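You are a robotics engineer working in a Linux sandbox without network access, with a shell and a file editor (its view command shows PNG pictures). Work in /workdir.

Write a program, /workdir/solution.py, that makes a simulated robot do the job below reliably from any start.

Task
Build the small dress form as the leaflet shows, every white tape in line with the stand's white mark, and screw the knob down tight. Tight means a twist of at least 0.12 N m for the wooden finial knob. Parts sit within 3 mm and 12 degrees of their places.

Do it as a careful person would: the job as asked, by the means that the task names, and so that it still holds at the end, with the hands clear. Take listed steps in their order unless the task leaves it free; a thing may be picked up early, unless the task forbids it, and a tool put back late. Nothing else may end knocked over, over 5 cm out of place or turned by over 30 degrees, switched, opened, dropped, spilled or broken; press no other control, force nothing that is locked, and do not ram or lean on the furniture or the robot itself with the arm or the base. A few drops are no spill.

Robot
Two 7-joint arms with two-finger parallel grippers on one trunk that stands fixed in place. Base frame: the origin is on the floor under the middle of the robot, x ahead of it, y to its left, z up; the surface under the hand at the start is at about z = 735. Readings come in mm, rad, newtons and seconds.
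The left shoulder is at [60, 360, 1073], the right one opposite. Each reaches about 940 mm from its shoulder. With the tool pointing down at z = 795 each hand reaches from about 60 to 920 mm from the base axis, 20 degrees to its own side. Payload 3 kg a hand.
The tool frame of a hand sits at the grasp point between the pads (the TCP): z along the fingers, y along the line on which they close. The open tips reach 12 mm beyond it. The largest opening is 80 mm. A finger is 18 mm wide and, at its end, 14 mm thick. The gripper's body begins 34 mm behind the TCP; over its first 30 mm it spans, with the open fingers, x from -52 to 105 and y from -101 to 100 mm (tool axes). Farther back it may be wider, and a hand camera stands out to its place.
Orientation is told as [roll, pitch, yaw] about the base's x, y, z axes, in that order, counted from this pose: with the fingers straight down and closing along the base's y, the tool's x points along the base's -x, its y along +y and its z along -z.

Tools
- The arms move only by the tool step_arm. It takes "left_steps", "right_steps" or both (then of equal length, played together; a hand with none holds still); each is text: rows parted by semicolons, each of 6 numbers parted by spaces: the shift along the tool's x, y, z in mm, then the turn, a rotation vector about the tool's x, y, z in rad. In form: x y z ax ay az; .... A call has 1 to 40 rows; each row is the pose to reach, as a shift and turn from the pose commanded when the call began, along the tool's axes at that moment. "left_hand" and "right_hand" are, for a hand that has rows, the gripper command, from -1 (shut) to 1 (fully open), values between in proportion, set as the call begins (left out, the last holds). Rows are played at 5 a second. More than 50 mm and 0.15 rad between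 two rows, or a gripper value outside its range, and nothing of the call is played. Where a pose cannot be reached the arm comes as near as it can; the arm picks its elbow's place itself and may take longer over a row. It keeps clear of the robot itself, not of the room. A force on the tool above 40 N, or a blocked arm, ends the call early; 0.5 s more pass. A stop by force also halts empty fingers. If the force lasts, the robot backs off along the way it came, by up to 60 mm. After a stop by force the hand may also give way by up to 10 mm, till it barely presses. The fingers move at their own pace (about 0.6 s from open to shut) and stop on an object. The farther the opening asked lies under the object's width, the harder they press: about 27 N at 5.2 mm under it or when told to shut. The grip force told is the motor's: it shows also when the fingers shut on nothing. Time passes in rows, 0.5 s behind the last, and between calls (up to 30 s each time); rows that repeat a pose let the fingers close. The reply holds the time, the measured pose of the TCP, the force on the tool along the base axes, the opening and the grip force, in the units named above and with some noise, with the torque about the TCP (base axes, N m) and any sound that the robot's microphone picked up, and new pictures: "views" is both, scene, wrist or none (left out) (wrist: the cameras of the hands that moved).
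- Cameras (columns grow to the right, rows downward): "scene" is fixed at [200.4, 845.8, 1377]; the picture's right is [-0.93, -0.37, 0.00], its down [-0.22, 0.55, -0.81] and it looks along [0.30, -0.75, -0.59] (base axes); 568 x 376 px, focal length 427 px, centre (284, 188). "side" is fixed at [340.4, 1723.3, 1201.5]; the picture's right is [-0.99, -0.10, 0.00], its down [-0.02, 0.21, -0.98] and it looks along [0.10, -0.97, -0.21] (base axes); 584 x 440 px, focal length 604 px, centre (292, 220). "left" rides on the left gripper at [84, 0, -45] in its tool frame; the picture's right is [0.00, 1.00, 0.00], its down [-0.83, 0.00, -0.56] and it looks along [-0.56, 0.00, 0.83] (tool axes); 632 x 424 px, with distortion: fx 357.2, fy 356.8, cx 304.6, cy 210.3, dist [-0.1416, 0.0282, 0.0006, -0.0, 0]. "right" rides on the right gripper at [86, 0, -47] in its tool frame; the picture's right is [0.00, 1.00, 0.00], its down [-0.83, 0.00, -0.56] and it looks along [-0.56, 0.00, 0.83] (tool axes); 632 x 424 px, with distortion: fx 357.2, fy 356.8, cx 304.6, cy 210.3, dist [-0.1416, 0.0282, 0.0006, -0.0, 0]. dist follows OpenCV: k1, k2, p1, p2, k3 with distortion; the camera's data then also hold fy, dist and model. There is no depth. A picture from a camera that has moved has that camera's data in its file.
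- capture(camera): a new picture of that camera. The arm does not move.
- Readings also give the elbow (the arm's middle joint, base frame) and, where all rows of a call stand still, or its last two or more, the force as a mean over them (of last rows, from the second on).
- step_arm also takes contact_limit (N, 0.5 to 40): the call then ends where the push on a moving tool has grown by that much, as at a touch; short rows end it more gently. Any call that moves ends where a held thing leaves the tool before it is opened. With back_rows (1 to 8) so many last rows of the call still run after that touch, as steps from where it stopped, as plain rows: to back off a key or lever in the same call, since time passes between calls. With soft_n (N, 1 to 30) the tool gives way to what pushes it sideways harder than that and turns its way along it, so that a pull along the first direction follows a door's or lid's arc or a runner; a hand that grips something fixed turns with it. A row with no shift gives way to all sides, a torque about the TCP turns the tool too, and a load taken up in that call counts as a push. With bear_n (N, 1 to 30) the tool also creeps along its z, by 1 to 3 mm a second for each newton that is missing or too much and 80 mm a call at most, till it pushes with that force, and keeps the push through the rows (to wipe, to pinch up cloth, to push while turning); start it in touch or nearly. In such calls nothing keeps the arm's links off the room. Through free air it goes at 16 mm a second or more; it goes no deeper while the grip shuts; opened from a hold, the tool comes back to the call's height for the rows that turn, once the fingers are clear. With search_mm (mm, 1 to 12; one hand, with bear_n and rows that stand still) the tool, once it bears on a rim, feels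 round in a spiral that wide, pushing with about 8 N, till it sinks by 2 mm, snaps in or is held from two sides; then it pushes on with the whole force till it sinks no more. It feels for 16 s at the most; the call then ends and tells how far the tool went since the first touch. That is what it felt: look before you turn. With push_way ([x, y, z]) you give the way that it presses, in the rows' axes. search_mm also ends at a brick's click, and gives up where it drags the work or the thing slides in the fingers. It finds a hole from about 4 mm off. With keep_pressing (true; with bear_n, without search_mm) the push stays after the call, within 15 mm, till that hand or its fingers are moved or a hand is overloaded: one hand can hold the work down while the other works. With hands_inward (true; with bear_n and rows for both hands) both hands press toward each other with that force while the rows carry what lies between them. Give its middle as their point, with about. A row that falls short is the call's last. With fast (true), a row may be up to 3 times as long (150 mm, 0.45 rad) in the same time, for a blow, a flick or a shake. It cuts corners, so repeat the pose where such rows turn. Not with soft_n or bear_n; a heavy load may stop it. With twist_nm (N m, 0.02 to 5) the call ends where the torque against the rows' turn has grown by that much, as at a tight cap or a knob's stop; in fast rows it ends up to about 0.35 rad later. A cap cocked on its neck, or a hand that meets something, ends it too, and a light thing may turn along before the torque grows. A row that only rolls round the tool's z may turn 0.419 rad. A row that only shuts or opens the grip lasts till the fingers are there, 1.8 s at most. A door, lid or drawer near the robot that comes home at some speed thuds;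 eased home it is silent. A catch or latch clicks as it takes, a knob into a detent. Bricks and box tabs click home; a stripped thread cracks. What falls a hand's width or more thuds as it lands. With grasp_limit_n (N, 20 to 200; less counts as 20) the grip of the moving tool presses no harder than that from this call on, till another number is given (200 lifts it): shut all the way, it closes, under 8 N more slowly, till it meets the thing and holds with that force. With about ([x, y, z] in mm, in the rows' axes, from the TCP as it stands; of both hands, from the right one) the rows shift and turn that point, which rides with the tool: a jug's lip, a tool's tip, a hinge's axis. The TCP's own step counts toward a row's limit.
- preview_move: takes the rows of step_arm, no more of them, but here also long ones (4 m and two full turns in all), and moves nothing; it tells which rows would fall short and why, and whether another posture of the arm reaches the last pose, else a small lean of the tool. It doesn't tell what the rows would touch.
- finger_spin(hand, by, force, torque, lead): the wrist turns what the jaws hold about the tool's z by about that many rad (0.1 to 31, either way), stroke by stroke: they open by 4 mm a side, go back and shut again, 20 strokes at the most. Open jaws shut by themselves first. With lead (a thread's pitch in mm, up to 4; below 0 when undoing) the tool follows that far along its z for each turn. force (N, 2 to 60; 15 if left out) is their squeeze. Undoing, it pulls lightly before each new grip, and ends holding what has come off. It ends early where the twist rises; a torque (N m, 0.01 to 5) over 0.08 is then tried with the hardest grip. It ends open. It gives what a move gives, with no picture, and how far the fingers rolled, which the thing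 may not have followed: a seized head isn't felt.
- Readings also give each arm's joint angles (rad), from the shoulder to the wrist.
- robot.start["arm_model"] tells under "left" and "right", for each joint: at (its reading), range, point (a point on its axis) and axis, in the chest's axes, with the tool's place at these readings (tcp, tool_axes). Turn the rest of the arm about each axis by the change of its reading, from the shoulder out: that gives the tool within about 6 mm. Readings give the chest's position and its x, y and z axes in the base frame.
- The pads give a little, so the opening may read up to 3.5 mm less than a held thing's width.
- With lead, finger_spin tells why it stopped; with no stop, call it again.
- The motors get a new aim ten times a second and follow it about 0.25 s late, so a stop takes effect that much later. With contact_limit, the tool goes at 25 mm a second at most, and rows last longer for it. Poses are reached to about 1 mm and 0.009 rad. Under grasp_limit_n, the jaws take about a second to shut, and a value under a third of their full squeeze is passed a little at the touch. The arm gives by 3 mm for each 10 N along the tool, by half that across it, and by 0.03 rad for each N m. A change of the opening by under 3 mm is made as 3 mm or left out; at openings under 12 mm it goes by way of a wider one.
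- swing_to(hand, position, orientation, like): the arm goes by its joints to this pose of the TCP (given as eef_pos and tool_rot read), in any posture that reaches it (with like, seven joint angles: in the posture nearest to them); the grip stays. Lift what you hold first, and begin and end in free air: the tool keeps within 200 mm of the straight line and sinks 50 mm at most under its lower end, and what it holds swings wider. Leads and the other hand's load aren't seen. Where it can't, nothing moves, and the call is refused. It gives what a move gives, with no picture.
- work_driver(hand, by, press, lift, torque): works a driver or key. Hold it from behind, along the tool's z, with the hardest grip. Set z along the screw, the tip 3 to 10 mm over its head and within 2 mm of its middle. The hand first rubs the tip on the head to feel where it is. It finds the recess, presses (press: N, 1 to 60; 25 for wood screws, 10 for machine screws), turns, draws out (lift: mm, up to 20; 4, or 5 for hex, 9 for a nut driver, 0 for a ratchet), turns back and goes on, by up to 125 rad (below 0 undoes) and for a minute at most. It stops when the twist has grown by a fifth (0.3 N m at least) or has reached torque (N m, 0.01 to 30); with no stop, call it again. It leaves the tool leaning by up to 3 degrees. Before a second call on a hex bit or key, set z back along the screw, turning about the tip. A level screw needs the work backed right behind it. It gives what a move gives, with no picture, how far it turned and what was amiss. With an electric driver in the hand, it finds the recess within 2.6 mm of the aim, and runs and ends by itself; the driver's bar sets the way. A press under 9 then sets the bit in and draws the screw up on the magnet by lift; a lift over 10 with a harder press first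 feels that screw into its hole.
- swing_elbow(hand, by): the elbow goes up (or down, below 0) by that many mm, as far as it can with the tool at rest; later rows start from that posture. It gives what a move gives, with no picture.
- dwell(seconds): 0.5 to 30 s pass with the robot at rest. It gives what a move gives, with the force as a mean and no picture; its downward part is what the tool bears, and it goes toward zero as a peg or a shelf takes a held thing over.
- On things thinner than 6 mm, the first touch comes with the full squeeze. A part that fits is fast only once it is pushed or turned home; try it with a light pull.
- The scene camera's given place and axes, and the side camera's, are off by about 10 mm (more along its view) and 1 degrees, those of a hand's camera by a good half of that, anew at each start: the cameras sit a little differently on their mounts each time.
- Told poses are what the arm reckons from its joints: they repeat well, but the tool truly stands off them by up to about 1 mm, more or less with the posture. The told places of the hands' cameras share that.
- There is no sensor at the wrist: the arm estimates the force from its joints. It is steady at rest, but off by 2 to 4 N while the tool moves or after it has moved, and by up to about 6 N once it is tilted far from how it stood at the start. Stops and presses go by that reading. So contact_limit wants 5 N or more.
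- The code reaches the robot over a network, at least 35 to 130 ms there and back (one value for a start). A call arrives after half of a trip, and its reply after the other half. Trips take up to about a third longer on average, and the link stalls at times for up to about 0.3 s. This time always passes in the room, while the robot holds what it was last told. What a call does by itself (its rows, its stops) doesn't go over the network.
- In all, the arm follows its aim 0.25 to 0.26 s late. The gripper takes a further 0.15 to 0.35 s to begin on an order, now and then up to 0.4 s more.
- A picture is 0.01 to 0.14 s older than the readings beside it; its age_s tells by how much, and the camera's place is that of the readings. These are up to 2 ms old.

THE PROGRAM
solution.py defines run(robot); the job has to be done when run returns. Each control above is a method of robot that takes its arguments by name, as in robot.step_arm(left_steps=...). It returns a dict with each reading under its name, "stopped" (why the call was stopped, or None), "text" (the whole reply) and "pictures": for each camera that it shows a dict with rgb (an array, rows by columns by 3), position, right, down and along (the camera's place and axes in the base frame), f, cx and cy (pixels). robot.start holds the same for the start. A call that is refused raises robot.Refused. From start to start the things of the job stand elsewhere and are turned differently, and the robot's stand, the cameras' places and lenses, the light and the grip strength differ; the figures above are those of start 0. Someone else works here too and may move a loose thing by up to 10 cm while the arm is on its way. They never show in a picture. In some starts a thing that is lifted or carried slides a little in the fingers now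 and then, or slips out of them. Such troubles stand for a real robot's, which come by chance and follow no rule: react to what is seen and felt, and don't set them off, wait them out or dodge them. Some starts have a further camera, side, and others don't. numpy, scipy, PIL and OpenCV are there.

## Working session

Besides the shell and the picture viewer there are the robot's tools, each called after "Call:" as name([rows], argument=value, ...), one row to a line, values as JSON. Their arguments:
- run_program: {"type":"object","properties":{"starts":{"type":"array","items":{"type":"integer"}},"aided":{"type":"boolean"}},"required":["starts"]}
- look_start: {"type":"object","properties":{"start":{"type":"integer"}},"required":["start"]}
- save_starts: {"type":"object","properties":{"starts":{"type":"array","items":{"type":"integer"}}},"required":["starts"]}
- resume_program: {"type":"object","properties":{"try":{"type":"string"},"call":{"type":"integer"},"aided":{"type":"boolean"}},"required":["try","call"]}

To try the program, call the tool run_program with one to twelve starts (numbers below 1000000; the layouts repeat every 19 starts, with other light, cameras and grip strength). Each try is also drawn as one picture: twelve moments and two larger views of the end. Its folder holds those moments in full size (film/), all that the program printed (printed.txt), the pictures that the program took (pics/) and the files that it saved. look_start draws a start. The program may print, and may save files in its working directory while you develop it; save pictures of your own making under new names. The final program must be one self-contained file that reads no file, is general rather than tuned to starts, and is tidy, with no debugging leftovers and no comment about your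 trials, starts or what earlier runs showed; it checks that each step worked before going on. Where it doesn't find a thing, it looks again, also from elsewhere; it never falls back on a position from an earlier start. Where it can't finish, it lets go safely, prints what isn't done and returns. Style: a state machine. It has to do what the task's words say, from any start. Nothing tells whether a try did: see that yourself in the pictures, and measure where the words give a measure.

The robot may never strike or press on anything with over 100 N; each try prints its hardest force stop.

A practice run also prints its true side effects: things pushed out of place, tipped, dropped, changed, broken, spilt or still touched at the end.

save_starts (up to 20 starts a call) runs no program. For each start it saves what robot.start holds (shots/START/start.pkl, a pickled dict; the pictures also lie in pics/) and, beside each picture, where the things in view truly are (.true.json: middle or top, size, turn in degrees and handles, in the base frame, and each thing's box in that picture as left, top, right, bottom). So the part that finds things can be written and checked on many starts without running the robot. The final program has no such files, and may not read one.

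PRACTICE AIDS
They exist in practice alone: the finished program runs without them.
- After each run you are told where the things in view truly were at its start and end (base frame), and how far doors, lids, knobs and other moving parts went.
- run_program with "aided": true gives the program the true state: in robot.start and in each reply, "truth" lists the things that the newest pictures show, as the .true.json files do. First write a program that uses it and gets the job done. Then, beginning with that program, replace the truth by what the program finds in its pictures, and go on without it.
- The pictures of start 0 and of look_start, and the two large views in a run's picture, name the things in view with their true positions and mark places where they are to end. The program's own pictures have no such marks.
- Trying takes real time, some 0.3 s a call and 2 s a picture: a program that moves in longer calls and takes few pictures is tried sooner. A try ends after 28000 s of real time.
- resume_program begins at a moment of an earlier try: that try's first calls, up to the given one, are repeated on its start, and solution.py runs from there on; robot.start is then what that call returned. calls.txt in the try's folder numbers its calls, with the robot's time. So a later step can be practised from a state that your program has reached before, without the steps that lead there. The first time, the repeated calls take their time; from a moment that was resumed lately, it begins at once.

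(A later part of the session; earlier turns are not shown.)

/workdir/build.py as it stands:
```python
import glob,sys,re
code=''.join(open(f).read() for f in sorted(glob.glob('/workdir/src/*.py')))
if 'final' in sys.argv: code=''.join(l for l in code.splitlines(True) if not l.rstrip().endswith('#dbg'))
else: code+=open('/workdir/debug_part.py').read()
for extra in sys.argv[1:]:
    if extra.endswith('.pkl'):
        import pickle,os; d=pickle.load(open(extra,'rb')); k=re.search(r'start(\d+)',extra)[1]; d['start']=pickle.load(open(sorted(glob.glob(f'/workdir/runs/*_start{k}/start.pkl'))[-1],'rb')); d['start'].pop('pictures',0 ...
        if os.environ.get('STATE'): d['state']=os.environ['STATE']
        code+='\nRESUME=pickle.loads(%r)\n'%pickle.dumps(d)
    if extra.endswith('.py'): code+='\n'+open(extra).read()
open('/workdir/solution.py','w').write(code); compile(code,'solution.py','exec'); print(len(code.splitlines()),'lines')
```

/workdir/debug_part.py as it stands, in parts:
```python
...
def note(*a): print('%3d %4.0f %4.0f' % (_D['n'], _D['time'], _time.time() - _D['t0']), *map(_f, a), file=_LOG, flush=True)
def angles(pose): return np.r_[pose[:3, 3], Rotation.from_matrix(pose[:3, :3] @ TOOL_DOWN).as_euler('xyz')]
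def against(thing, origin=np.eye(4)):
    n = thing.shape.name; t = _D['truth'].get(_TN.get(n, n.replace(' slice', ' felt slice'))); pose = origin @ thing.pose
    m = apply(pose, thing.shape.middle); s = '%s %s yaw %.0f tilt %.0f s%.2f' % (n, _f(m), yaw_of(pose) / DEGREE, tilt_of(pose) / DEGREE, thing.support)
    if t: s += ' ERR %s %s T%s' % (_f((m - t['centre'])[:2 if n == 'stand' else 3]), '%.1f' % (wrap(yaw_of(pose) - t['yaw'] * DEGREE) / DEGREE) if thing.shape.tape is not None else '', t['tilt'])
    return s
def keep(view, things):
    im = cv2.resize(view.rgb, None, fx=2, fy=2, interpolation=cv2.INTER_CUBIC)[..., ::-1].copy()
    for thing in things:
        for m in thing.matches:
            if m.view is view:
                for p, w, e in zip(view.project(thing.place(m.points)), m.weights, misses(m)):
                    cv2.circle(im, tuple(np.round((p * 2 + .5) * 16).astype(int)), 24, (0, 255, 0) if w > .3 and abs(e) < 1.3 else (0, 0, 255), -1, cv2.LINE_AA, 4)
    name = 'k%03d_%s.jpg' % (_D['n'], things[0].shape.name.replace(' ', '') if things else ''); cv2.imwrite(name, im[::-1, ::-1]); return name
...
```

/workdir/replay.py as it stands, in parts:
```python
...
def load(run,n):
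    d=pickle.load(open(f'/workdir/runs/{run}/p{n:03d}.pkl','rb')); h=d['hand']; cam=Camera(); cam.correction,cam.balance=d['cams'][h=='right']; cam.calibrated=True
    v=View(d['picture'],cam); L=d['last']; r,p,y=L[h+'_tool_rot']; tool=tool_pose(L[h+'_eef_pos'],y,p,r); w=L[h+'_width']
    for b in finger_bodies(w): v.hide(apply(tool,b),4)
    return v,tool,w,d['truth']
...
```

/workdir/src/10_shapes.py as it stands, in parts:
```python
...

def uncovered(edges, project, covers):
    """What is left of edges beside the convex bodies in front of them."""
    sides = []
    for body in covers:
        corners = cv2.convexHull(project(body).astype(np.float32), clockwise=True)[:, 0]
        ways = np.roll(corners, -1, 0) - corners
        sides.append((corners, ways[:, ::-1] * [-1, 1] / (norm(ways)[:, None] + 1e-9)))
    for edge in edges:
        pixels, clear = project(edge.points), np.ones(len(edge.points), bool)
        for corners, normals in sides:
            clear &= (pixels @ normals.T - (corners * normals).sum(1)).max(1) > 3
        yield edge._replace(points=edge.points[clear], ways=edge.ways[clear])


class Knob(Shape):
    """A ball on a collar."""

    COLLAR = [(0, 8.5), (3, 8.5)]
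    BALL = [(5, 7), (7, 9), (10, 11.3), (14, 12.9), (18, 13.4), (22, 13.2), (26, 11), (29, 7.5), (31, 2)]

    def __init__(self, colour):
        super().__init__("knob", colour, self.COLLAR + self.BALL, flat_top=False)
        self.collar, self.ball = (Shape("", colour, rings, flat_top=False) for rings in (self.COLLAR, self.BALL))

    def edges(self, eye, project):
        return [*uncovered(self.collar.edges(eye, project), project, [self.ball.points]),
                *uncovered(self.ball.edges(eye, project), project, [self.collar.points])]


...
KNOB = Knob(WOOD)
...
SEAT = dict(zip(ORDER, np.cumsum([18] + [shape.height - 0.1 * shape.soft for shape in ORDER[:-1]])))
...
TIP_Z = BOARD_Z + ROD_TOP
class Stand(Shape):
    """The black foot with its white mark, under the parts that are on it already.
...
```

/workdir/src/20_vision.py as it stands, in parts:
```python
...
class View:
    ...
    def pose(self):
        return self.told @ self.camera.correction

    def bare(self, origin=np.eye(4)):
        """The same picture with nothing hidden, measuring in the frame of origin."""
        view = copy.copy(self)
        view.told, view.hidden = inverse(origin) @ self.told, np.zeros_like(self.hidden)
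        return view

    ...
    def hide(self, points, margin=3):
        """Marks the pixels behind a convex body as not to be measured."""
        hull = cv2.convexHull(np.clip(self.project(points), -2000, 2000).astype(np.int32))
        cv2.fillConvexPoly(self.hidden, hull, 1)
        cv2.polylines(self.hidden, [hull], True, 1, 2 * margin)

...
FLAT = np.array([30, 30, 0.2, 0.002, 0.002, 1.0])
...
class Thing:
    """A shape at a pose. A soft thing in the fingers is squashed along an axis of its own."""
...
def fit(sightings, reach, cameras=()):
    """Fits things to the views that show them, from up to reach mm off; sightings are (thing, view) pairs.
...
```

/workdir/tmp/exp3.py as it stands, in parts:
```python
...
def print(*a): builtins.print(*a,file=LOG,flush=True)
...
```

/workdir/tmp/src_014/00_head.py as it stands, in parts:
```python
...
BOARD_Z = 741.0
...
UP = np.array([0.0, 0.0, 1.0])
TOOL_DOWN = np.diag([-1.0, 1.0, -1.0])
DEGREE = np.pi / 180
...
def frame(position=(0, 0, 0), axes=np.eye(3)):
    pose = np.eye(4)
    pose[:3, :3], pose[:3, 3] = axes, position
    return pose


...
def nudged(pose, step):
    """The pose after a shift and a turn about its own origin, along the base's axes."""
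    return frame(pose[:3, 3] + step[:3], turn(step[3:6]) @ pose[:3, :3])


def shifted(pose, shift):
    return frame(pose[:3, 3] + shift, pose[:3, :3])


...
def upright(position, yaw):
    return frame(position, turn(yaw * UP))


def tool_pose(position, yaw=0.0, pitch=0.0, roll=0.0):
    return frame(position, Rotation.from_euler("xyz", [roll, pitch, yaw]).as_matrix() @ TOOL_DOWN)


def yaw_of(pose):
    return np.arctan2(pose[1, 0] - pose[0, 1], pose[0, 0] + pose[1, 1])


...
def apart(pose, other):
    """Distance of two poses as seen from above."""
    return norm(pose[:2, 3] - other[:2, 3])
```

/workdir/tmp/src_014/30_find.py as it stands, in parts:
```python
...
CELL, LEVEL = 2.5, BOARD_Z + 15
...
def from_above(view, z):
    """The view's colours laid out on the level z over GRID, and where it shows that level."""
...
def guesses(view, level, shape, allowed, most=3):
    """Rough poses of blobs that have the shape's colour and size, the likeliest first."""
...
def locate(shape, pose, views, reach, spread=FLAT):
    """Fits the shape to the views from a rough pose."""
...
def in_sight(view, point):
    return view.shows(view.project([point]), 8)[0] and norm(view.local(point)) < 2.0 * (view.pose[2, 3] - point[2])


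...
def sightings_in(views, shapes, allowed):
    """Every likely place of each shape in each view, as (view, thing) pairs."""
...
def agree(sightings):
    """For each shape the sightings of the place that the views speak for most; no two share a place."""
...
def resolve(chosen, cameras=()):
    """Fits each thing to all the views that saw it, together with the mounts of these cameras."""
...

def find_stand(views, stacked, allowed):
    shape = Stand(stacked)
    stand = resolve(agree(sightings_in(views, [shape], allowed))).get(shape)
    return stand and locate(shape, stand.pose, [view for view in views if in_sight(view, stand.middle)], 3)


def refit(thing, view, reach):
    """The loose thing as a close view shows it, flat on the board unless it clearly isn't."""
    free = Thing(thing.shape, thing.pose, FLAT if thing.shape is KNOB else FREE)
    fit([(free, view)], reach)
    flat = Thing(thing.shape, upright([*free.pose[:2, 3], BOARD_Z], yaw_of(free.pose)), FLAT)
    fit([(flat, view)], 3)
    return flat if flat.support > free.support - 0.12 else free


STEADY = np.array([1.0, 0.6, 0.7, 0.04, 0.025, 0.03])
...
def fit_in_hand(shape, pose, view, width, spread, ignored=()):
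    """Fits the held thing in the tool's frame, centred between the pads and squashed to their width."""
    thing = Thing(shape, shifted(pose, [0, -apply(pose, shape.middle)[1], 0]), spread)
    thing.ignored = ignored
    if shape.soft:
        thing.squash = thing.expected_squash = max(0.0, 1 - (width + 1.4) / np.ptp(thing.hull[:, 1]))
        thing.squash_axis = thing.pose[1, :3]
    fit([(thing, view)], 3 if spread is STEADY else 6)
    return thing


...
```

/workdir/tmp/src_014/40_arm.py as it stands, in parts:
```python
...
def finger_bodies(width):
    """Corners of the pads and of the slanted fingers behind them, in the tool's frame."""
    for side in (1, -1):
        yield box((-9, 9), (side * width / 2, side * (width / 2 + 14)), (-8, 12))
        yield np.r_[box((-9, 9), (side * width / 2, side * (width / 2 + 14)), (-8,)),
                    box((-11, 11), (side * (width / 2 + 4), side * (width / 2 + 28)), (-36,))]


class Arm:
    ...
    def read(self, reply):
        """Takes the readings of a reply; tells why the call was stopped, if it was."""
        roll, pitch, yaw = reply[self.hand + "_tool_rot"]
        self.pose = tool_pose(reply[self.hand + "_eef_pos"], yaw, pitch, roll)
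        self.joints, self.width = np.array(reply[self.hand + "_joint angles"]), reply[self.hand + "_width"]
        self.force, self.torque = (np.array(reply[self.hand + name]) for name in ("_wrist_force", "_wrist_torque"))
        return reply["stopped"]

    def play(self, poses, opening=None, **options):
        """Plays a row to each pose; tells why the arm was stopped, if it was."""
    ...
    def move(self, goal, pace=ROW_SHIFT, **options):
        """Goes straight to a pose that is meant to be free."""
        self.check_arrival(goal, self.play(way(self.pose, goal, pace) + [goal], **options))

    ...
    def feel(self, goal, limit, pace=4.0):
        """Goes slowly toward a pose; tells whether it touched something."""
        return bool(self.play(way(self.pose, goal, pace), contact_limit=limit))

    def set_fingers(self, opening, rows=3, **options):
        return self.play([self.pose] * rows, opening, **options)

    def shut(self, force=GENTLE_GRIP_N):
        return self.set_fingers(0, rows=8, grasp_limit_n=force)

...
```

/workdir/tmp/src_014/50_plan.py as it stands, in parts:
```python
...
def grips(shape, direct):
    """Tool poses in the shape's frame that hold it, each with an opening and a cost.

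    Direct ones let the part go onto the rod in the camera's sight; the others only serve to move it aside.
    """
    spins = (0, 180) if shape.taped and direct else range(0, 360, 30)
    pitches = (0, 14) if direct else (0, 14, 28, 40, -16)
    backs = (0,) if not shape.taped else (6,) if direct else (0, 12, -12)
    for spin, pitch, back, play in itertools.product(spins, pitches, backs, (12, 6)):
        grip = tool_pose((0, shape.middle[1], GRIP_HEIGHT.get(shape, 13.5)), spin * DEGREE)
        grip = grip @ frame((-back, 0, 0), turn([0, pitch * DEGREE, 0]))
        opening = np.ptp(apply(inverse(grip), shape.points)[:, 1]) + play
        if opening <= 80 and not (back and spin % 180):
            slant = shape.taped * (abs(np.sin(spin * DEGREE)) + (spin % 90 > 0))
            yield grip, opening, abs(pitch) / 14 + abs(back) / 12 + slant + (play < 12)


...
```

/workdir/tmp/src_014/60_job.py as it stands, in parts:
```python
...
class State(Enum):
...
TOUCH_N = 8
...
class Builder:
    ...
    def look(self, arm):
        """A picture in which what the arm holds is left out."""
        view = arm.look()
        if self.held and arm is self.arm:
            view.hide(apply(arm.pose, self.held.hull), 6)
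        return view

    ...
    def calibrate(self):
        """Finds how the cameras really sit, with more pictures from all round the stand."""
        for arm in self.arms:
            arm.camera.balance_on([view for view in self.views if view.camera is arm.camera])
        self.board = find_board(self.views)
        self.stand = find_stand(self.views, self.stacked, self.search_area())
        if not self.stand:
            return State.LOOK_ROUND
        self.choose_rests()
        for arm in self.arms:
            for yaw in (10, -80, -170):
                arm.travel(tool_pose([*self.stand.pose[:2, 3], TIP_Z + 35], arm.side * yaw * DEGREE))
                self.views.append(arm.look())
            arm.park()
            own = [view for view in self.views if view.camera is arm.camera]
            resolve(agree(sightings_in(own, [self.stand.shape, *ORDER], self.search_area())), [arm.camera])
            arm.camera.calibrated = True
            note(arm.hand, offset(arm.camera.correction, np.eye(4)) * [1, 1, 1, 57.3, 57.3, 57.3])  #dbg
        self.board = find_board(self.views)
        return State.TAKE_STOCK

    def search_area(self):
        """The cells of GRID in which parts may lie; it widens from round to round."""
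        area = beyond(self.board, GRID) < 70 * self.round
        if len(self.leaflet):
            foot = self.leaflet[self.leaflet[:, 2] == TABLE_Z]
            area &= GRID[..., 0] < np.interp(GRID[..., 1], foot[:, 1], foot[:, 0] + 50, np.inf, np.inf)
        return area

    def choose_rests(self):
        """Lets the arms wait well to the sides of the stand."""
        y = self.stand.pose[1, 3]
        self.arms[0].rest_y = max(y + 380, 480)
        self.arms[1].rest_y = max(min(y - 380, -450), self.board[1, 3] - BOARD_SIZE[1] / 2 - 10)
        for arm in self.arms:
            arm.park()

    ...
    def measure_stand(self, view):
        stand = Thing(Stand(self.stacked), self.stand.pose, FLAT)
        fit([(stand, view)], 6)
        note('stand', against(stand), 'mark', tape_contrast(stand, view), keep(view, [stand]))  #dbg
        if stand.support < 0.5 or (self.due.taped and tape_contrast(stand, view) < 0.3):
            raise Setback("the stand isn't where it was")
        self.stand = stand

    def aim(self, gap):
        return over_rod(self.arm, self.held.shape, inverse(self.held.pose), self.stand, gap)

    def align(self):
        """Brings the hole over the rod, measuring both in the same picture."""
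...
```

View /workdir/tmp/m.png

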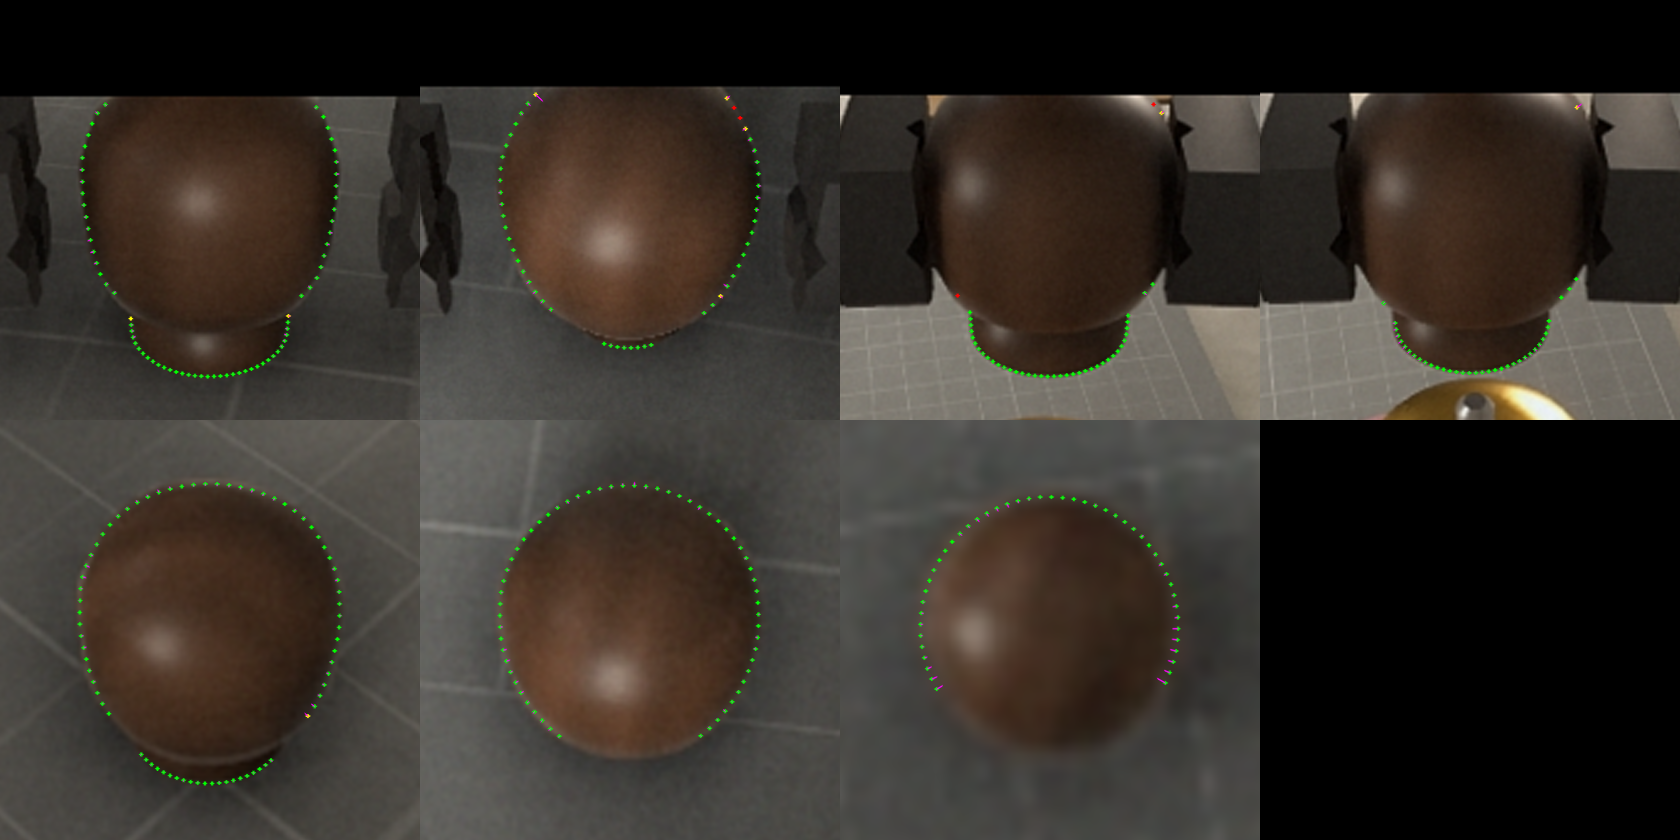

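```bash
cd /workdir && python - <<'E'
import re
p='src/10_shapes.py'; s=open(p).read()
s=s.replace('''    COLLAR = [(0, 8.5), (3, 8.5)]
    BALL = [(5, 7), (7, 9), (10, 11.3), (14, 12.9), (18, 13.4), (22, 13.2), (26, 11), (29, 7.5), (31, 2)]
''','''    COLLAR = [(0, 9.4), (4, 9.4)]
    BALL = [(7, 9.5), (10, 12.6), (14, 13.2), (18, 13.4), (22, 13.1), (25, 11.9), (28, 8.9), (31, 4)]
''')
s=s.replace('''def uncovered(edges, project, covers):
    """What is left of edges beside the convex bodies in front of them."""''','''def uncovered(edges, project, covers, margin=3):
    """What is left of edges a margin of pixels beside some convex bodies."""''')
s=s.replace(".max(1) > 3\n",".max(1) > margin\n")
s=s.replace("project, [self.ball.points])","project, [self.ball.points], 0)").replace("project, [self.collar.points])","project, [self.collar.points], 0)")
open(p,'w').write(s)

p='src/30_find.py'; s=open(p).read()
old=s[s.index('def find_stand('):s.index('def refit(')]
s=s.replace(old,'''def find_bare_stand(views, allowed):
    shape = Stand()
    stand = resolve(agree(sightings_in(views, [shape], allowed))).get(shape)
    return stand and locate(shape, stand.pose, [view for view in views if in_sight(view, stand.middle)], 3)


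def find_loaded_stand(views, allowed, shape, last_pose):
    """The stand under its parts, which may hide the mark; it is tried at several angles in each likely place."""
    places, best = [last_pose], None
    for view in views:
        places += [pose for pose in guesses(view, from_above(view, LEVEL), shape, allowed, 1)
                   if all(apart(pose, other) > 8 for other in places)]
    for spin, place in itertools.product((0, 30, -30, 60, -60), places):
        stand = Thing(shape, upright(place[:3, 3], yaw_of(last_pose) + spin * DEGREE), FLAT)
        pairs = [(stand, view) for view in views if in_sight(view, stand.middle)]
        if pairs:
            fit(pairs, 12)
            best = stand if stand.support > (best.support if best else 0.55) else best
        if best and best.support > 0.72:
            break
    return best


''')
s=s.replace('''    thing.ignored = ignored
''','''    thing.ignored = ignored
    if shape is KNOB:
        for body in finger_bodies(width):
            view.hide(body, 4)
''')
open(p,'w').write(s)

p='src/50_plan.py'; s=open(p).read()
s=s.replace("pitches = (0, 14) if direct else (0, 14, 28, 40, -16)","pitches = (0, 14, 28, 40, -16) if not direct else (0,) if shape is KNOB else (0, 14)")
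open(p,'w').write(s)

p='src/60_job.py'; s=open(p).read()
s=s.replace("self.stand = find_stand(self.views, self.stacked, self.search_area())\n        if not self.stand:\n            return State.LOOK_ROUND\n        self.choose_rests()","self.stand = find_bare_stand(self.views, self.search_area())\n        if not self.stand:\n            return State.LOOK_ROUND\n        self.choose_rests()")
s=s.replace('''        self.stand = find_stand(self.views, self.stacked, self.search_area())
        if not self.stand:
            return State.LOOK_ROUND
        note''','''        if len(self.stacked) < 2:
            stand = find_bare_stand(self.views, self.search_area())
        else:
            stand = find_loaded_stand(self.views, self.search_area(), Stand(self.stacked), self.stand.pose)
        if not stand:
            return State.LOOK_ROUND
        self.stand = stand
        note''')
s=s.replace('''        stand = Thing(Stand(self.stacked), self.stand.pose, FLAT)
        fit([(stand, view)], 6)''','''        stand = Thing(Stand(self.stacked), self.stand.pose, FLAT * [1, 1, 1, 1, 1, 0.04])
        fit([(stand, view)], 6)''')
open(p,'w').write(s)
E
cat > tmp/x_knob.py <<'E'
def tz(arm): return -arm.torque[2]
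def experiment(b):
    arm=b.arm
    st=b.align()
    for k,(dx,dy) in enumerate([(0,0),(2,0),(0,2),(-1,-1),(0,0)]):
        aside=np.array([dx,dy,0.])
        arm.move(shifted(b.aim(5),aside),pace=10)
        t=arm.feel(shifted(b.aim(-6),aside),TOUCH_N,pace=2)
        view=arm.look().bare(arm.pose)
        still=fit_in_hand(KNOB,b.held.pose,view,arm.width,STEADY)
        note('poke',aside,t,'foot',(arm.pose@b.held.pose)[2,3]-TIP_Z,(arm.pose@still.pose)[2,3]-TIP_Z,arm.force,against(still,arm.pose),keep(view,[still]))
    arm.set_fingers(38,rows=5)
    view=arm.look().bare()
    k=Thing(KNOB,arm.pose@b.held.pose,np.array([3,3,3,.1,.1,.1])); fit([(k,view)],4); note('released',against(k),keep(view,[k]))
E
python build.py runs/014_start0/s284.pkl tmp/x_knob.py; python tmp/t_hand2.py 014_start0 knob; python tmp/t_hand2.py 014_start1 knob; sed -n 282,286p runs/014_start0/calls.txt | cut -c1-200
```

```text
1561 lines
287 knob s0.88 steady err [-0.3  0.6  1.3] tilt 0.5/0 slid [ 0.1  0.7 -0.   0.2 -0.  -0. ] sq 0.000
289 knob s0.88 steady err [-1.1 -0.5  1.3] tilt 5.6/6 slid [ 0.5  0.4  0.1  0.  -0.1 -0. ] sq 0.000
107 knob s0.87 steady err [-0.   0.   0.6] tilt 0.6/0 slid [-0.2  0.8 -0.2 -0.2 -0.2 -0.1] sq 0.000
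282 507.4 s capture
283 510.3 s step_arm
284 512.8 s step_arm
285 515.0 s swing_to
286 516.2 s step_arm
```

Call:
resume_program(try="014_start0", call=284, aided=true)

```text
start 0: the program ran to its end; ended at 533 s after 20 calls; force stops 0; side effects: none; picture: runs/015_start0/film.png
truly, at the start (base frame, mm): iron dress form stand middle [506.0, 8.0, 869.0], turned 112.0 degrees; turned column middle [304.0, 66.0, 761.0], turned 7.0 degrees; purple felt slice middle [539.0, -356.0, 751.0], turned 49.0 degrees; blue felt slice middle [514.0, 455.0, 751.0], turned 132.0 degrees; teal felt slice middle [352.0, -81.0, 751.0], turned -143.0 degrees; green felt slice middle [566.0, 321.0, 751.0], turned 99.0 degrees; yellow felt slice middle [349.0, -325.0, 751.0], turned 66.0 degrees; orange felt slice middle [487.0, 231.0, 751.0], turned 9.0 degrees; red felt slice middle [361.0, 323.0, 751.0], turned -137.0 degrees; pink felt slice middle [626.0, -179.0, 752.0], turned -137.0 degrees; cream felt neck middle [504.0, 118.0, 749.0], turned -4.0 degrees; brass neck cap middle [487.0, 162.0, 746.0], turned -101.0 degrees; wooden finial knob middle [449.0, -110.0, 756.0], turned -5.0 degrees; dress form project board middle [482.0, 45.0, 738.0], turned -89.0 degrees; dress form leaflet middle [870.0, 186.0, 868.0], turned -105.0 degrees
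truly, at the end (base frame, mm): iron dress form stand middle [505.0, 6.0, 869.0], turned 114.0 degrees; turned column middle [505.0, 6.0, 779.0], turned 170.0 degrees; purple felt slice middle [504.0, 6.0, 809.0], turned 112.0 degrees; blue felt slice middle [504.0, 5.0, 829.0], turned 114.0 degrees; teal felt slice middle [504.0, 6.0, 849.0], turned 115.0 degrees; green felt slice middle [506.0, 6.0, 868.0], turned 114.0 degrees; yellow felt slice middle [509.0, 7.0, 888.0], turned 114.0 degrees; orange felt slice middle [510.0, 8.0, 908.0], turned 114.0 degrees; red felt slice middle [510.0, 8.0, 928.0], turned 114.0 degrees; pink felt slice middle [507.0, 6.0, 949.0], turned 114.0 degrees; cream felt neck middle [505.0, 6.0, 968.0], turned 32.0 degrees; brass neck cap middle [505.0, 6.0, 982.0], turned -61.0 degrees; wooden finial knob middle [505.0, 6.0, 1008.0], turned 67.0 degrees; dress form project board middle [482.0, 45.0, 738.0], turned -89.0 degrees; dress form leaflet middle [870.0, 186.0, 868.0], turned -105.0 degrees
```

```bash
cd /workdir; cat runs/015_start0/log.txt | cut -c1-220
```

```text
285  515  461 swing 0.10 [0.1 0.0 0.7 0.2 -0.0 -0.3]
287  516  464 held knob [506.1 6.7 1029.9] yaw 20 tilt 0 s0.90 ERR [-0.9 -0.3 -0.1]  T0 slid [-0.4 0.7 -0.3 0.2 0.1 -0.0] 25.80 k287_knob.jpg
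287  516  464 stand stand [504.8 6.4 749.7] yaw 112 tilt 0 s0.77 ERR [-1.2 -1.6] -0.1 T0 mark 0.04 k287_stand.jpg
287  516  464 miss [-1.3 -0.3 -17.4 0.3 0.3 -0.2]
289  520  470    ! step_arm stopped in row 6 (right hand): the force on the tool changed by as much as was asked; the commanded pose now lies on the row's line, as far along as the tool got []
290  520  471 poke [0.0 0.0 0.0] True foot -4.22 -4.28 [-3.8 0.8 1.7] knob [504.9 6.9 1008.2] yaw 20 tilt 0 s0.84 ERR [-1.1 -1.1 0.2]  T0 k290_knob.jpg
292  522  478    ! step_arm stopped in row 4 (right hand): the force on the tool changed by as much as was asked; the commanded pose now lies on the row's line, as far along as the tool got []
293  522  479 poke [2.0 0.0 0.0] True foot 4.48 4.57 [-1.1 0.3 0.0] knob [508.4 5.7 1017.1] yaw 20 tilt 0 s0.17 ERR [0.4 -0.3 4.1]  T1 k293_knob.jpg
295  525  488    ! step_arm stopped in row 5 (right hand): the force on the tool changed by as much as was asked; the commanded pose now lies on the row's line, as far along as the tool got []
296  525  488 poke [0.0 2.0 0.0] True foot 4.28 4.52 [-2.5 -1.9 -0.1] knob [506.3 8.7 1017.0] yaw 20 tilt 0 s0.18 ERR [0.3 -0.3 4.0]  T2 k296_knob.jpg
298  528  496    ! step_arm stopped in row 6 (right hand): the force on the tool changed by as much as was asked; the commanded pose now lies on the row's line, as far along as the tool got []
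299  528  497 poke [-1.0 -1.0 0.0] True foot -0.02 0.10 [2.0 -0.9 0.6] knob [505.4 5.5 1012.6] yaw 20 tilt 0 s0.14 ERR [0.4 -0.5 4.6]  T0 k299_knob.jpg
301  531  503    ! step_arm stopped in row 5 (right hand): the force on the tool changed by as much as was asked; the commanded pose now lies on the row's line, as far along as the tool got []
302  531  504 poke [0.0 0.0 0.0] True foot 0.39 0.35 [-2.1 -3.0 1.2] knob [505.4 5.4 1012.8] yaw 20 tilt 1 s0.18 ERR [0.4 -0.6 4.8]  T0 k302_knob.jpg
304  533  507 released knob [504.4 4.6 1008.5] yaw 20 tilt 2 s0.91 ERR [-0.6 -1.4 0.5]  T0 k304_knob.jpg
304  533  507 end
```

```bash
cd /workdir && cat > tmp/x_knob.py <<'E'
def see(b):
    arm=b.arm; view=arm.look()
    k=Thing(KNOB,b.stand.pose@frame((SEAT[KNOB]+2)*UP),np.array([1,1,4,.02,.02,.02])); fit([(k,view)],4)
    view.hide(k.hull); st=Thing(Stand(b.stacked),b.stand.pose,FLAT); fit([(st,view)],4); b.stand=st
    t=_D['truth']['wooden finial knob']
    note('  see gap',k.pose[2,3]-BOARD_Z-SEAT[KNOB],k.support,'true',t['centre'],t['yaw'],against(st),keep(view,[k,st]))
    return k
def stroke(b,k,deg=20):
    arm=b.arm
    p=tool_pose([*b.stand.pose[:2,3],k.pose[2,3]+19],80*DEGREE)
    arm.move(p); arm.shut(200); t0=arm.torque[2]; w=arm.width
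    s=arm.play([nudged(arm.pose,np.r_[0,0,0,0,0,-a*DEGREE]) for a in np.arange(4,deg+1,4)]); t1=arm.torque[2]; y1=yaw_of(arm.pose@frame(axes=TOOL_DOWN))/DEGREE
    arm.read(arm.robot.dwell(seconds=1.5)); t2=arm.torque[2]
    arm.set_fingers(38,rows=5); t3=arm.torque[2]
    arm.read(arm.robot.dwell(seconds=1.0)); t4=arm.torque[2]
    note('stroke',s,'w',w,'T %.3f %.3f %.3f %.3f %.3f'%(t0,t1,t2,t3,t4),'yaw',y1)
def experiment(b):
    arm=b.arm
    st=b.align()
    arm.move(b.aim(5),pace=10)
    t=arm.feel(b.aim(-6),TOUCH_N,pace=2)
    note('poke',t,(arm.pose@b.held.pose)[2,3]-TIP_Z)
    arm.set_fingers(38,rows=5)
    k=see(b)
    for i in range(3): stroke(b,k); k=see(b)
    for i in range(4):
        arm.move(tool_pose([*b.stand.pose[:2,3],k.pose[2,3]+19],80*DEGREE))
        r=arm.robot.finger_spin(hand=arm.hand,by=31,force=15,torque=0.2,lead=1.0); s=arm.read(r)
        note('spin',s,r.get('fingers rolled'),r.get('strokes'),angles(arm.pose),arm.width); k=see(b)
        if s: break
    for i in range(10): stroke(b,k); k=see(b)
E
python build.py runs/014_start0/s284.pkl tmp/x_knob.py
```

```text
1578 lines
```

Call:
resume_program(try="014_start0", call=284, aided=true)

```text
start 0: the program ran to its end; ended at 826 s after 107 calls; force stops 0; side effects: none; picture: runs/016_start0/film.png
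truly, at the start (base frame, mm): iron dress form stand middle [506.0, 8.0, 869.0], turned 112.0 degrees; turned column middle [304.0, 66.0, 761.0], turned 7.0 degrees; purple felt slice middle [539.0, -356.0, 751.0], turned 49.0 degrees; blue felt slice middle [514.0, 455.0, 751.0], turned 132.0 degrees; teal felt slice middle [352.0, -81.0, 751.0], turned -143.0 degrees; green felt slice middle [566.0, 321.0, 751.0], turned 99.0 degrees; yellow felt slice middle [349.0, -325.0, 751.0], turned 66.0 degrees; orange felt slice middle [487.0, 231.0, 751.0], turned 9.0 degrees; red felt slice middle [361.0, 323.0, 751.0], turned -137.0 degrees; pink felt slice middle [626.0, -179.0, 752.0], turned -137.0 degrees; cream felt neck middle [504.0, 118.0, 749.0], turned -4.0 degrees; brass neck cap middle [487.0, 162.0, 746.0], turned -101.0 degrees; wooden finial knob middle [449.0, -110.0, 756.0], turned -5.0 degrees; dress form project board middle [482.0, 45.0, 738.0], turned -89.0 degrees; dress form leaflet middle [870.0, 186.0, 868.0], turned -105.0 degrees
truly, at the end (base frame, mm): iron dress form stand middle [495.0, 7.0, 869.0], turned 86.0 degrees; turned column middle [495.0, 7.0, 779.0], turned 143.0 degrees; purple felt slice middle [494.0, 8.0, 809.0], turned 84.0 degrees; blue felt slice middle [493.0, 7.0, 829.0], turned 86.0 degrees; teal felt slice middle [494.0, 7.0, 849.0], turned 87.0 degrees; green felt slice middle [495.0, 7.0, 869.0], turned 86.0 degrees; yellow felt slice middle [499.0, 7.0, 889.0], turned 86.0 degrees; orange felt slice middle [500.0, 7.0, 909.0], turned 86.0 degrees; red felt slice middle [500.0, 7.0, 929.0], turned 86.0 degrees; pink felt slice middle [496.0, 7.0, 950.0], turned 86.0 degrees; cream felt neck middle [495.0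, 7.0, 969.0], turned 4.0 degrees; brass neck cap middle [495.0, 7.0, 982.0], turned -88.0 degrees; wooden finial knob middle [495.0, 7.0, 1003.0], turned -108.0 degrees; dress form project board middle [482.0, 45.0, 738.0], turned -89.0 degrees
```

```bash
cd /workdir; cat runs/016_start0/log.txt | cut -c1-220; grep -A25 finger_spin runs/016_start0/texts.txt | grep -v -E 'eef|rot|joint|elbow|chest' | cut -c1-400 | head -50
```

```text
285  515    4 swing 0.10 [-0.5 0.2 0.5 -0.1 -0.1 -0.3]
287  516    7 held knob [506.5 7.0 1029.8] yaw 20 tilt 0 s0.89 ERR [-0.5 -0.0 -0.2]  T0 slid [-0.4 0.6 -0.4 0.1 0.1 -0.0] 25.80 k287_knob.jpg
287  516    7 stand stand [504.8 6.4 749.7] yaw 112 tilt 0 s0.77 ERR [-1.2 -1.6] -0.1 T0 mark -0.01 k287_stand.jpg
287  516    7 miss [-1.6 -0.6 -17.3 -0.0 -0.2 -0.2]
289  520   11 poke False -4.29
291  521   15   see gap 5.81 0.90 true [506.0, 8.0, 1008.0] 64.00 stand [504.5 6.5 749.8] yaw 112 tilt 0 s0.79 ERR [-1.5 -1.5] 0.0 T0 k291_knob.jpg
297  532   39 stroke None w 25.80 T -0.070 0.080 0.040 -0.030 -0.020 yaw 60.10
298  532   40   see gap 5.55 0.88 true [506.0, 8.0, 1008.0] 45.00 stand [504.6 6.3 749.8] yaw 112 tilt 0 s0.84 ERR [-1.4 -1.7] -0.4 T0 k298_knob.jpg
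304  543   65 stroke None w 26.20 T -0.060 -0.010 -0.010 0.060 0.070 yaw 60.28
305  543   66   see gap 5.48 0.90 true [506.0, 8.0, 1008.0] 25.00 stand [504.5 6.1 749.9] yaw 112 tilt 0 s0.84 ERR [-1.5 -1.9] -0.2 T0 k305_knob.jpg
311  555   91 stroke None w 25.80 T -0.010 0.070 0.070 0.120 0.120 yaw 60.22
312  555   92   see gap 5.51 0.90 true [505.0, 7.0, 1008.0] 5.00 stand [504.1 6.4 749.9] yaw 112 tilt 0 s0.86 ERR [-0.9 -0.6] -0.5 T0 k312_knob.jpg
314  620  197 spin None 18.15 7 [505.6 6.5 1010.2 -0.7 -0.6 -60.6] 41.00
315  620  198   see gap 3.84 0.86 true [505.0, 7.0, 1006.0] 42.00 stand [504.4 5.7 750.0] yaw 112 tilt 0 s0.75 ERR [-0.6 -1.3] 0.6 T0 k315_knob.jpg
317  688  312 spin None 18.15 7 [505.6 6.6 1008.5 0.2 -0.9 -61.0] 41.00
318  688  313   see gap 0.84 0.89 true [505.0, 7.0, 1003.0] 85.00 stand [504.2 5.8 750.1] yaw 112 tilt 0 s0.78 ERR [-0.8 -1.2] 0.6 T0 k318_knob.jpg
320  710  359    ! finger_spin the twist at the wrist rose to the torque asked for []
320  710  359 spin the twist at the wrist rose to the torque asked for 1.71 3 [505.7 6.5 1005.9 -0.1 0.0 -42.6] 41.00
321  710  360   see gap 0.93 0.82 true [505.0, 7.0, 1003.0] -28.00 stand [504.3 6.2 750.1] yaw 111 tilt 0 s0.81 ERR [-0.7 -0.8] -0.2 T0 k321_knob.jpg
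327  724  383 stroke None w 25.80 T -0.010 0.240 0.180 0.080 0.080 yaw 60.50
328  724  383   see gap 0.95 0.87 true [505.0, 7.0, 1003.0] -32.00 stand [503.7 5.8 750.2] yaw 110 tilt 0 s0.79 ERR [-1.3 -1.2] 0.4 T0 k328_knob.jpg
334  735  405 stroke None w 25.80 T 0.000 0.100 0.040 0.220 0.220 yaw 59.99
335  735  405   see gap 1.30 0.86 true [503.0, 8.0, 1003.0] -51.00 stand [502.0 7.4 750.3] yaw 104 tilt 0 s0.83 ERR [-1.0 -0.6] 0.2 T0 k335_knob.jpg
341  746  428 stroke None w 26.20 T 0.050 -0.010 0.020 0.000 0.000 yaw 60.22
342  746  429   see gap -0.61 0.60 true [501.0, 7.0, 1003.0] -61.00 stand [499.3 6.2 750.3] yaw 100 tilt 0 s0.84 ERR [-1.7 -0.8] 0.8 T0 k342_knob.jpg
348  758  455 stroke None w 26.20 T -0.020 0.230 0.140 0.110 0.100 yaw 60.50
349  758  456   see gap 0.61 0.84 true [500.0, 7.0, 1003.0] -64.00 stand [498.8 5.7 750.4] yaw 99 tilt 0 s0.84 ERR [-1.2 -1.3] 0.6 T0 k349_knob.jpg
355  769  481 stroke None w 26.20 T 0.060 0.160 0.030 0.130 0.130 yaw 59.87
356  769  482   see gap 0.85 0.85 true [499.0, 8.0, 1003.0] -84.00 stand [497.7 6.7 750.4] yaw 93 tilt 0 s0.84 ERR [-1.3 -1.3] 0.5 T0 k356_knob.jpg
362  780  504 stroke None w 25.80 T -0.050 0.090 0.050 0.080 0.080 yaw 59.93
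363  780  505   see gap 0.75 0.79 true [498.0, 8.0, 1003.0] -93.00 stand [497.1 6.5 750.4] yaw 93 tilt 0 s0.83 ERR [-0.9 -1.5] -0.1 T0 k363_knob.jpg
369  792  531 stroke None w 26.20 T 0.010 0.220 0.140 0.130 0.140 yaw 60.33
370  792  532   see gap 0.59 0.83 true [496.0, 8.0, 1003.0] -105.00 stand [494.7 6.7 750.5] yaw 88 tilt 0 s0.81 ERR [-1.3 -1.3] -0.2 T0 k370_knob.jpg
376  803  556 stroke None w 26.20 T 0.120 0.270 0.070 0.100 0.100 yaw 60.10
377  803  556   see gap 0.35 0.79 true [495.0, 7.0, 1003.0] -107.00 stand [493.5 5.9 750.5] yaw 86 tilt 0 s0.80 ERR [-1.5 -1.1] 0.1 T0 k377_knob.jpg
383  814  582 stroke None w 26.20 T 0.230 0.040 0.020 -0.030 -0.020 yaw 60.39
384  814  583   see gap 0.81 0.81 true [495.0, 7.0, 1003.0] -107.00 stand [493.7 5.7 750.5] yaw 86 tilt 0 s0.80 ERR [-1.3 -1.3] 0.0 T0 k384_knob.jpg
390  826  605 stroke None w 26.20 T 0.200 0.150 0.130 0.080 0.080 yaw 59.99
391  826  606   see gap 0.58 0.85 true [495.0, 7.0, 1003.0] -108.00 stand [493.5 5.7 750.5] yaw 86 tilt 0 s0.81 ERR [-1.5 -1.3] -0.1 T0 k391_knob.jpg
391  826  606 end
314 finger_spin {'hand': 'right', 'by': 31, 'force': 15, 'torque': 0.2, 'lead': 1.0} 
 time: 620.1
left_wrist_force: [0.9, 1.2, 2.6]
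left_mean force: [0.93, 1.18, 2.52]
left_wrist_torque: [-0.24, 0.08, 0.02]
left_width: 43.7
left_gripper_force: 0.1
right_wrist_force: [-2.4, -1.0, -0.4]
right_mean force: [-2.48, -1.1, -0.38]
right_wrist_torque: [0.01, -0.27, 0.08]
right_width: 41.0
right_gripper_force: 0.0
fingers rolled: 18.151
strokes: 7
315 capture {'camera': 'right'} 
 taken
--
317 finger_spin {'hand': 'right', 'by': 31, 'force': 15, 'torque': 0.2, 'lead': 1.0} 
 time: 688.2
left_wrist_force: [0.7, 0.5, 2.3]
left_mean force: [0.67, 0.57, 2.26]
left_wrist_torque: [-0.05, 0.12, 0.08]
left_width: 43.7
left_gripper_force: 0.1
right_wrist_force: [-0.5, -2.1, -0.8]
right_mean force: [-0.59, -1.99, -0.82]
right_wrist_torque: [-0.14, -0.22, 0.07]
right_width: 41.0
right_gripper_force: 0.0
fingers rolled: 18.151
strokes: 7
318 capture {'camera': 'right'} 
 taken
--
320 finger_spin {'hand': 'right', 'by': 31, 'force': 15, 'torque': 0.2, 'lead': 1.0} 
 time: 710.0
left_wrist_force: [0.7, 0.9, 2.2]
left_mean force: [0.72, 0.95, 2.27]
left_wrist_torque: [-0.23, 0.05, -0.03]
left_width: 43.7
left_gripper_force: 0.2
right_wrist_force: [-2.0, -0.4, 1.0]
right_mean force: [-2.1, -0.52, 1.04]
right_wrist_torque: [-0.09, -0.21, 0.21]
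right_width: 41.0
right_gripper_force: 0.0
fingers rolled: 1.71
strokes: 3
stopped: the twist at the wrist rose to the torque asked for
321 capture {'camera': 'right'} 
```

```bash
cd /workdir && python - <<'E'
import re,pickle
t=open('runs/016_start0/texts.txt').read()
for blk in re.split(r'\n(?=\d+ (?:step_arm|dwell|capture|finger_spin|swing_to))',t):
    n=int(blk.split()[0])
    if 322<=n<=342 or n>=371:
        g=lambda k:(re.search(k+r': (.*)',blk) or [0,''])[1]
        if 'capture' not in blk[:14]: print(n,blk.split()[1][:5],g('time'),g('right_eef_pos'),g('right_tool_rot'),'F',g('right_wrist_force'),'T',g('right_wrist_torque'),g('right_width'),g('right_gripper_force'),g('heard'))
d=pickle.load(open('runs/016_start0/p391.pkl','rb'))
for x in d['truth']:
    if 'knob' in x['name'] or 'stand' in x['name']: print(x)
E
ls runs/016_start0 | grep -v -E '^[kp][0-9]'; cat runs/016_start0/printed.txt
```

```text
322 step_ 714.2 [504.9, 6.4, 1007.3] [0.002, 0.005, 1.396] F [-3.5, -0.2, 0.5] T [-0.21, -0.37, 0.0] 41.0 0.1 
323 step_ 716.8 [505.1, 6.4, 1007.3] [0.002, 0.005, 1.396] F [-2.0, 0.2, 0.3] T [-0.26, -0.28, -0.01] 25.8 26.5 
324 step_ 718.4 [504.9, 6.3, 1007.2] [0.001, 0.0, 1.056] F [-1.5, -0.6, -0.5] T [0.0, -0.38, 0.24] 26.2 27.4 
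325 dwell 720.4 [504.8, 6.2, 1007.3] [0.004, -0.002, 1.051] F [-1.3, -1.4, -0.6] T [0.11, -0.26, 0.18] 26.2 27.5 
326 step_ 722.4 [504.8, 6.3, 1007.3] [0.004, -0.002, 1.051] F [-2.7, -2.0, -0.8] T [0.07, -0.27, 0.08] 38.4 0.1 
327 dwell 724.0 [504.8, 6.3, 1007.3] [0.004, -0.002, 1.051] F [-2.6, -2.1, -0.9] T [0.08, -0.26, 0.08] 38.4 0.0 
329 step_ 725.5 [503.3, 5.7, 1007.0] [0.0, 0.005, 1.394] F [-4.0, -1.9, 1.9] T [0.18, -0.31, 0.03] 38.4 0.0 
330 step_ 728.1 [503.7, 5.4, 1007.1] [0.0, 0.003, 1.393] F [-1.8, -2.7, 1.6] T [0.17, -0.39, 0.0] 25.8 26.6 
331 step_ 729.8 [502.5, 6.7, 1006.7] [0.0, 0.005, 1.047] F [-3.7, -1.2, 0.9] T [0.36, -0.29, 0.1] 25.8 26.9 
332 dwell 731.9 [502.6, 6.2, 1006.8] [0.002, 0.005, 1.046] F [-3.9, -1.4, 1.0] T [0.35, -0.28, 0.04] 25.8 26.7 
333 step_ 733.6 [503.5, 5.7, 1007.2] [-0.004, -0.002, 1.045] F [-1.2, -2.4, -0.2] T [-0.02, -0.25, 0.22] 38.0 0.0 
334 dwell 735.2 [503.5, 5.7, 1007.1] [-0.004, -0.002, 1.045] F [-1.2, -2.4, -0.2] T [-0.02, -0.25, 0.22] 38.0 0.0 
336 step_ 736.8 [501.6, 7.2, 1007.1] [0.003, 0.005, 1.398] F [-2.1, -1.5, 0.7] T [-0.14, -0.21, -0.04] 38.0 0.1 
337 step_ 739.4 [502.0, 7.0, 1007.2] [0.002, 0.005, 1.396] F [0.4, -2.6, 1.5] T [-0.19, -0.17, 0.05] 26.2 26.7 
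338 step_ 740.9 [501.2, 7.3, 1007.1] [0.005, 0.005, 1.051] F [-4.3, -3.0, 1.0] T [0.07, -0.22, -0.01] 25.8 27.5 
339 dwell 743.0 [501.6, 7.4, 1007.2] [0.002, 0.003, 1.052] F [-4.1, -1.5, 0.7] T [0.02, -0.32, 0.02] 25.8 26.9 
340 step_ 745.0 [501.5, 7.4, 1007.1] [0.003, 0.004, 1.043] F [-2.6, -1.1, 0.5] T [-0.09, -0.24, 0.0] 38.0 0.1 
341 dwell 746.5 [501.6, 7.4, 1007.1] [0.003, 0.004, 1.043] F [-2.6, -1.1, 0.5] T [-0.07, -0.24, 0.0] 38.0 0.1 
371 step_ 793.3 [494.6, 6.1, 1006.7] [-0.004, 0.0, 1.394] F [-3.0, -0.6, -0.1] T [-0.05, -0.26, 0.02] 38.0 0.0 
372 step_ 795.8 [494.9, 6.0, 1006.8] [-0.004, 0.0, 1.394] F [-1.8, -1.7, 2.5] T [-0.04, -0.1, 0.12] 26.2 26.5 
373 step_ 797.4 [495.0, 6.9, 1006.6] [-0.002, 0.002, 1.049] F [-2.6, -0.1, 1.2] T [-0.26, -0.33, 0.27] 25.8 26.8 
374 dwell 799.5 [495.0, 6.8, 1006.7] [-0.002, 0.002, 1.047] F [-2.0, 0.3, 0.9] T [-0.26, -0.36, 0.07] 25.8 27.2 
375 step_ 801.5 [495.0, 6.9, 1006.7] [-0.002, 0.002, 1.039] F [-2.4, -0.5, 0.2] T [-0.3, -0.27, 0.1] 38.0 0.0 
376 dwell 803.0 [495.0, 6.8, 1006.7] [-0.002, 0.002, 1.039] F [-2.4, -0.4, 0.2] T [-0.31, -0.27, 0.1] 38.0 0.1 
378 step_ 804.6 [492.7, 5.7, 1006.4] [-0.001, 0.002, 1.398] F [-2.2, 0.1, -1.8] T [-0.41, -0.26, 0.1] 38.0 0.0 
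379 step_ 807.1 [493.5, 5.4, 1006.6] [-0.002, 0.002, 1.4] F [-1.0, -1.2, -0.2] T [-0.27, -0.31, 0.23] 26.2 27.7 
380 step_ 808.7 [493.7, 5.7, 1006.6] [-0.002, 0.0, 1.054] F [-0.8, -0.6, 0.0] T [-0.2, -0.38, 0.04] 25.8 27.0 
381 dwell 810.8 [493.8, 5.6, 1006.5] [-0.002, 0.0, 1.052] F [-1.0, 0.0, 1.2] T [-0.17, -0.24, 0.02] 25.8 27.5 
382 step_ 812.8 [493.1, 5.5, 1006.6] [-0.002, 0.0, 1.052] F [-3.3, -0.9, 0.0] T [-0.15, -0.39, -0.03] 38.0 0.0 
383 dwell 814.3 [493.1, 5.5, 1006.6] [-0.002, 0.0, 1.052] F [-3.3, -1.0, 0.0] T [-0.16, -0.38, -0.02] 38.0 0.0 
385 step_ 815.9 [493.7, 5.6, 1006.9] [-0.002, 0.0, 1.396] F [-4.3, -0.5, -1.8] T [-0.29, -0.44, 0.19] 38.0 0.1 
386 step_ 818.9 [494.1, 5.5, 1007.0] [-0.002, 0.0, 1.398] F [-2.3, -0.5, -0.8] T [-0.26, -0.48, 0.2] 26.2 27.1 
387 step_ 820.4 [494.1, 5.8, 1006.9] [-0.002, 0.0, 1.047] F [-0.9, 1.2, -0.7] T [-0.35, -0.31, 0.15] 25.8 26.6 
388 dwell 822.5 [494.1, 5.8, 1006.9] [0.0, 0.0, 1.047] F [-2.3, 1.5, -0.7] T [-0.33, -0.17, 0.13] 25.8 26.9 
389 step_ 824.5 [494.1, 5.8, 1006.9] [0.0, 0.0, 1.047] F [-2.5, 0.2, -0.6] T [-0.35, -0.2, 0.08] 38.0 0.1 
390 dwell 826.0 [494.1, 5.8, 1006.9] [0.0, 0.0, 1.047] F [-2.4, 0.3, -0.7] T [-0.36, -0.19, 0.08] 38.0 0.1 
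{'name': 'iron dress form stand', 'centre': [495.0, 7.0, 869.0], 'size': [112.0, 112.0, 256.0], 'yaw': 86.0, 'tilt': 0, 'foot_top_z': [741.0, 997.0]}
{'name': 'wooden finial knob', 'centre': [495.0, 7.0, 1003.0], 'size': [27.0, 27.0, 31.0], 'yaw': -108.0, 'tilt': 0, 'foot_top_z': [988.0, 1019.0]}
calls.txt
film
film.png
log.txt
pics
printed.txt
solution.py
texts.txt
```

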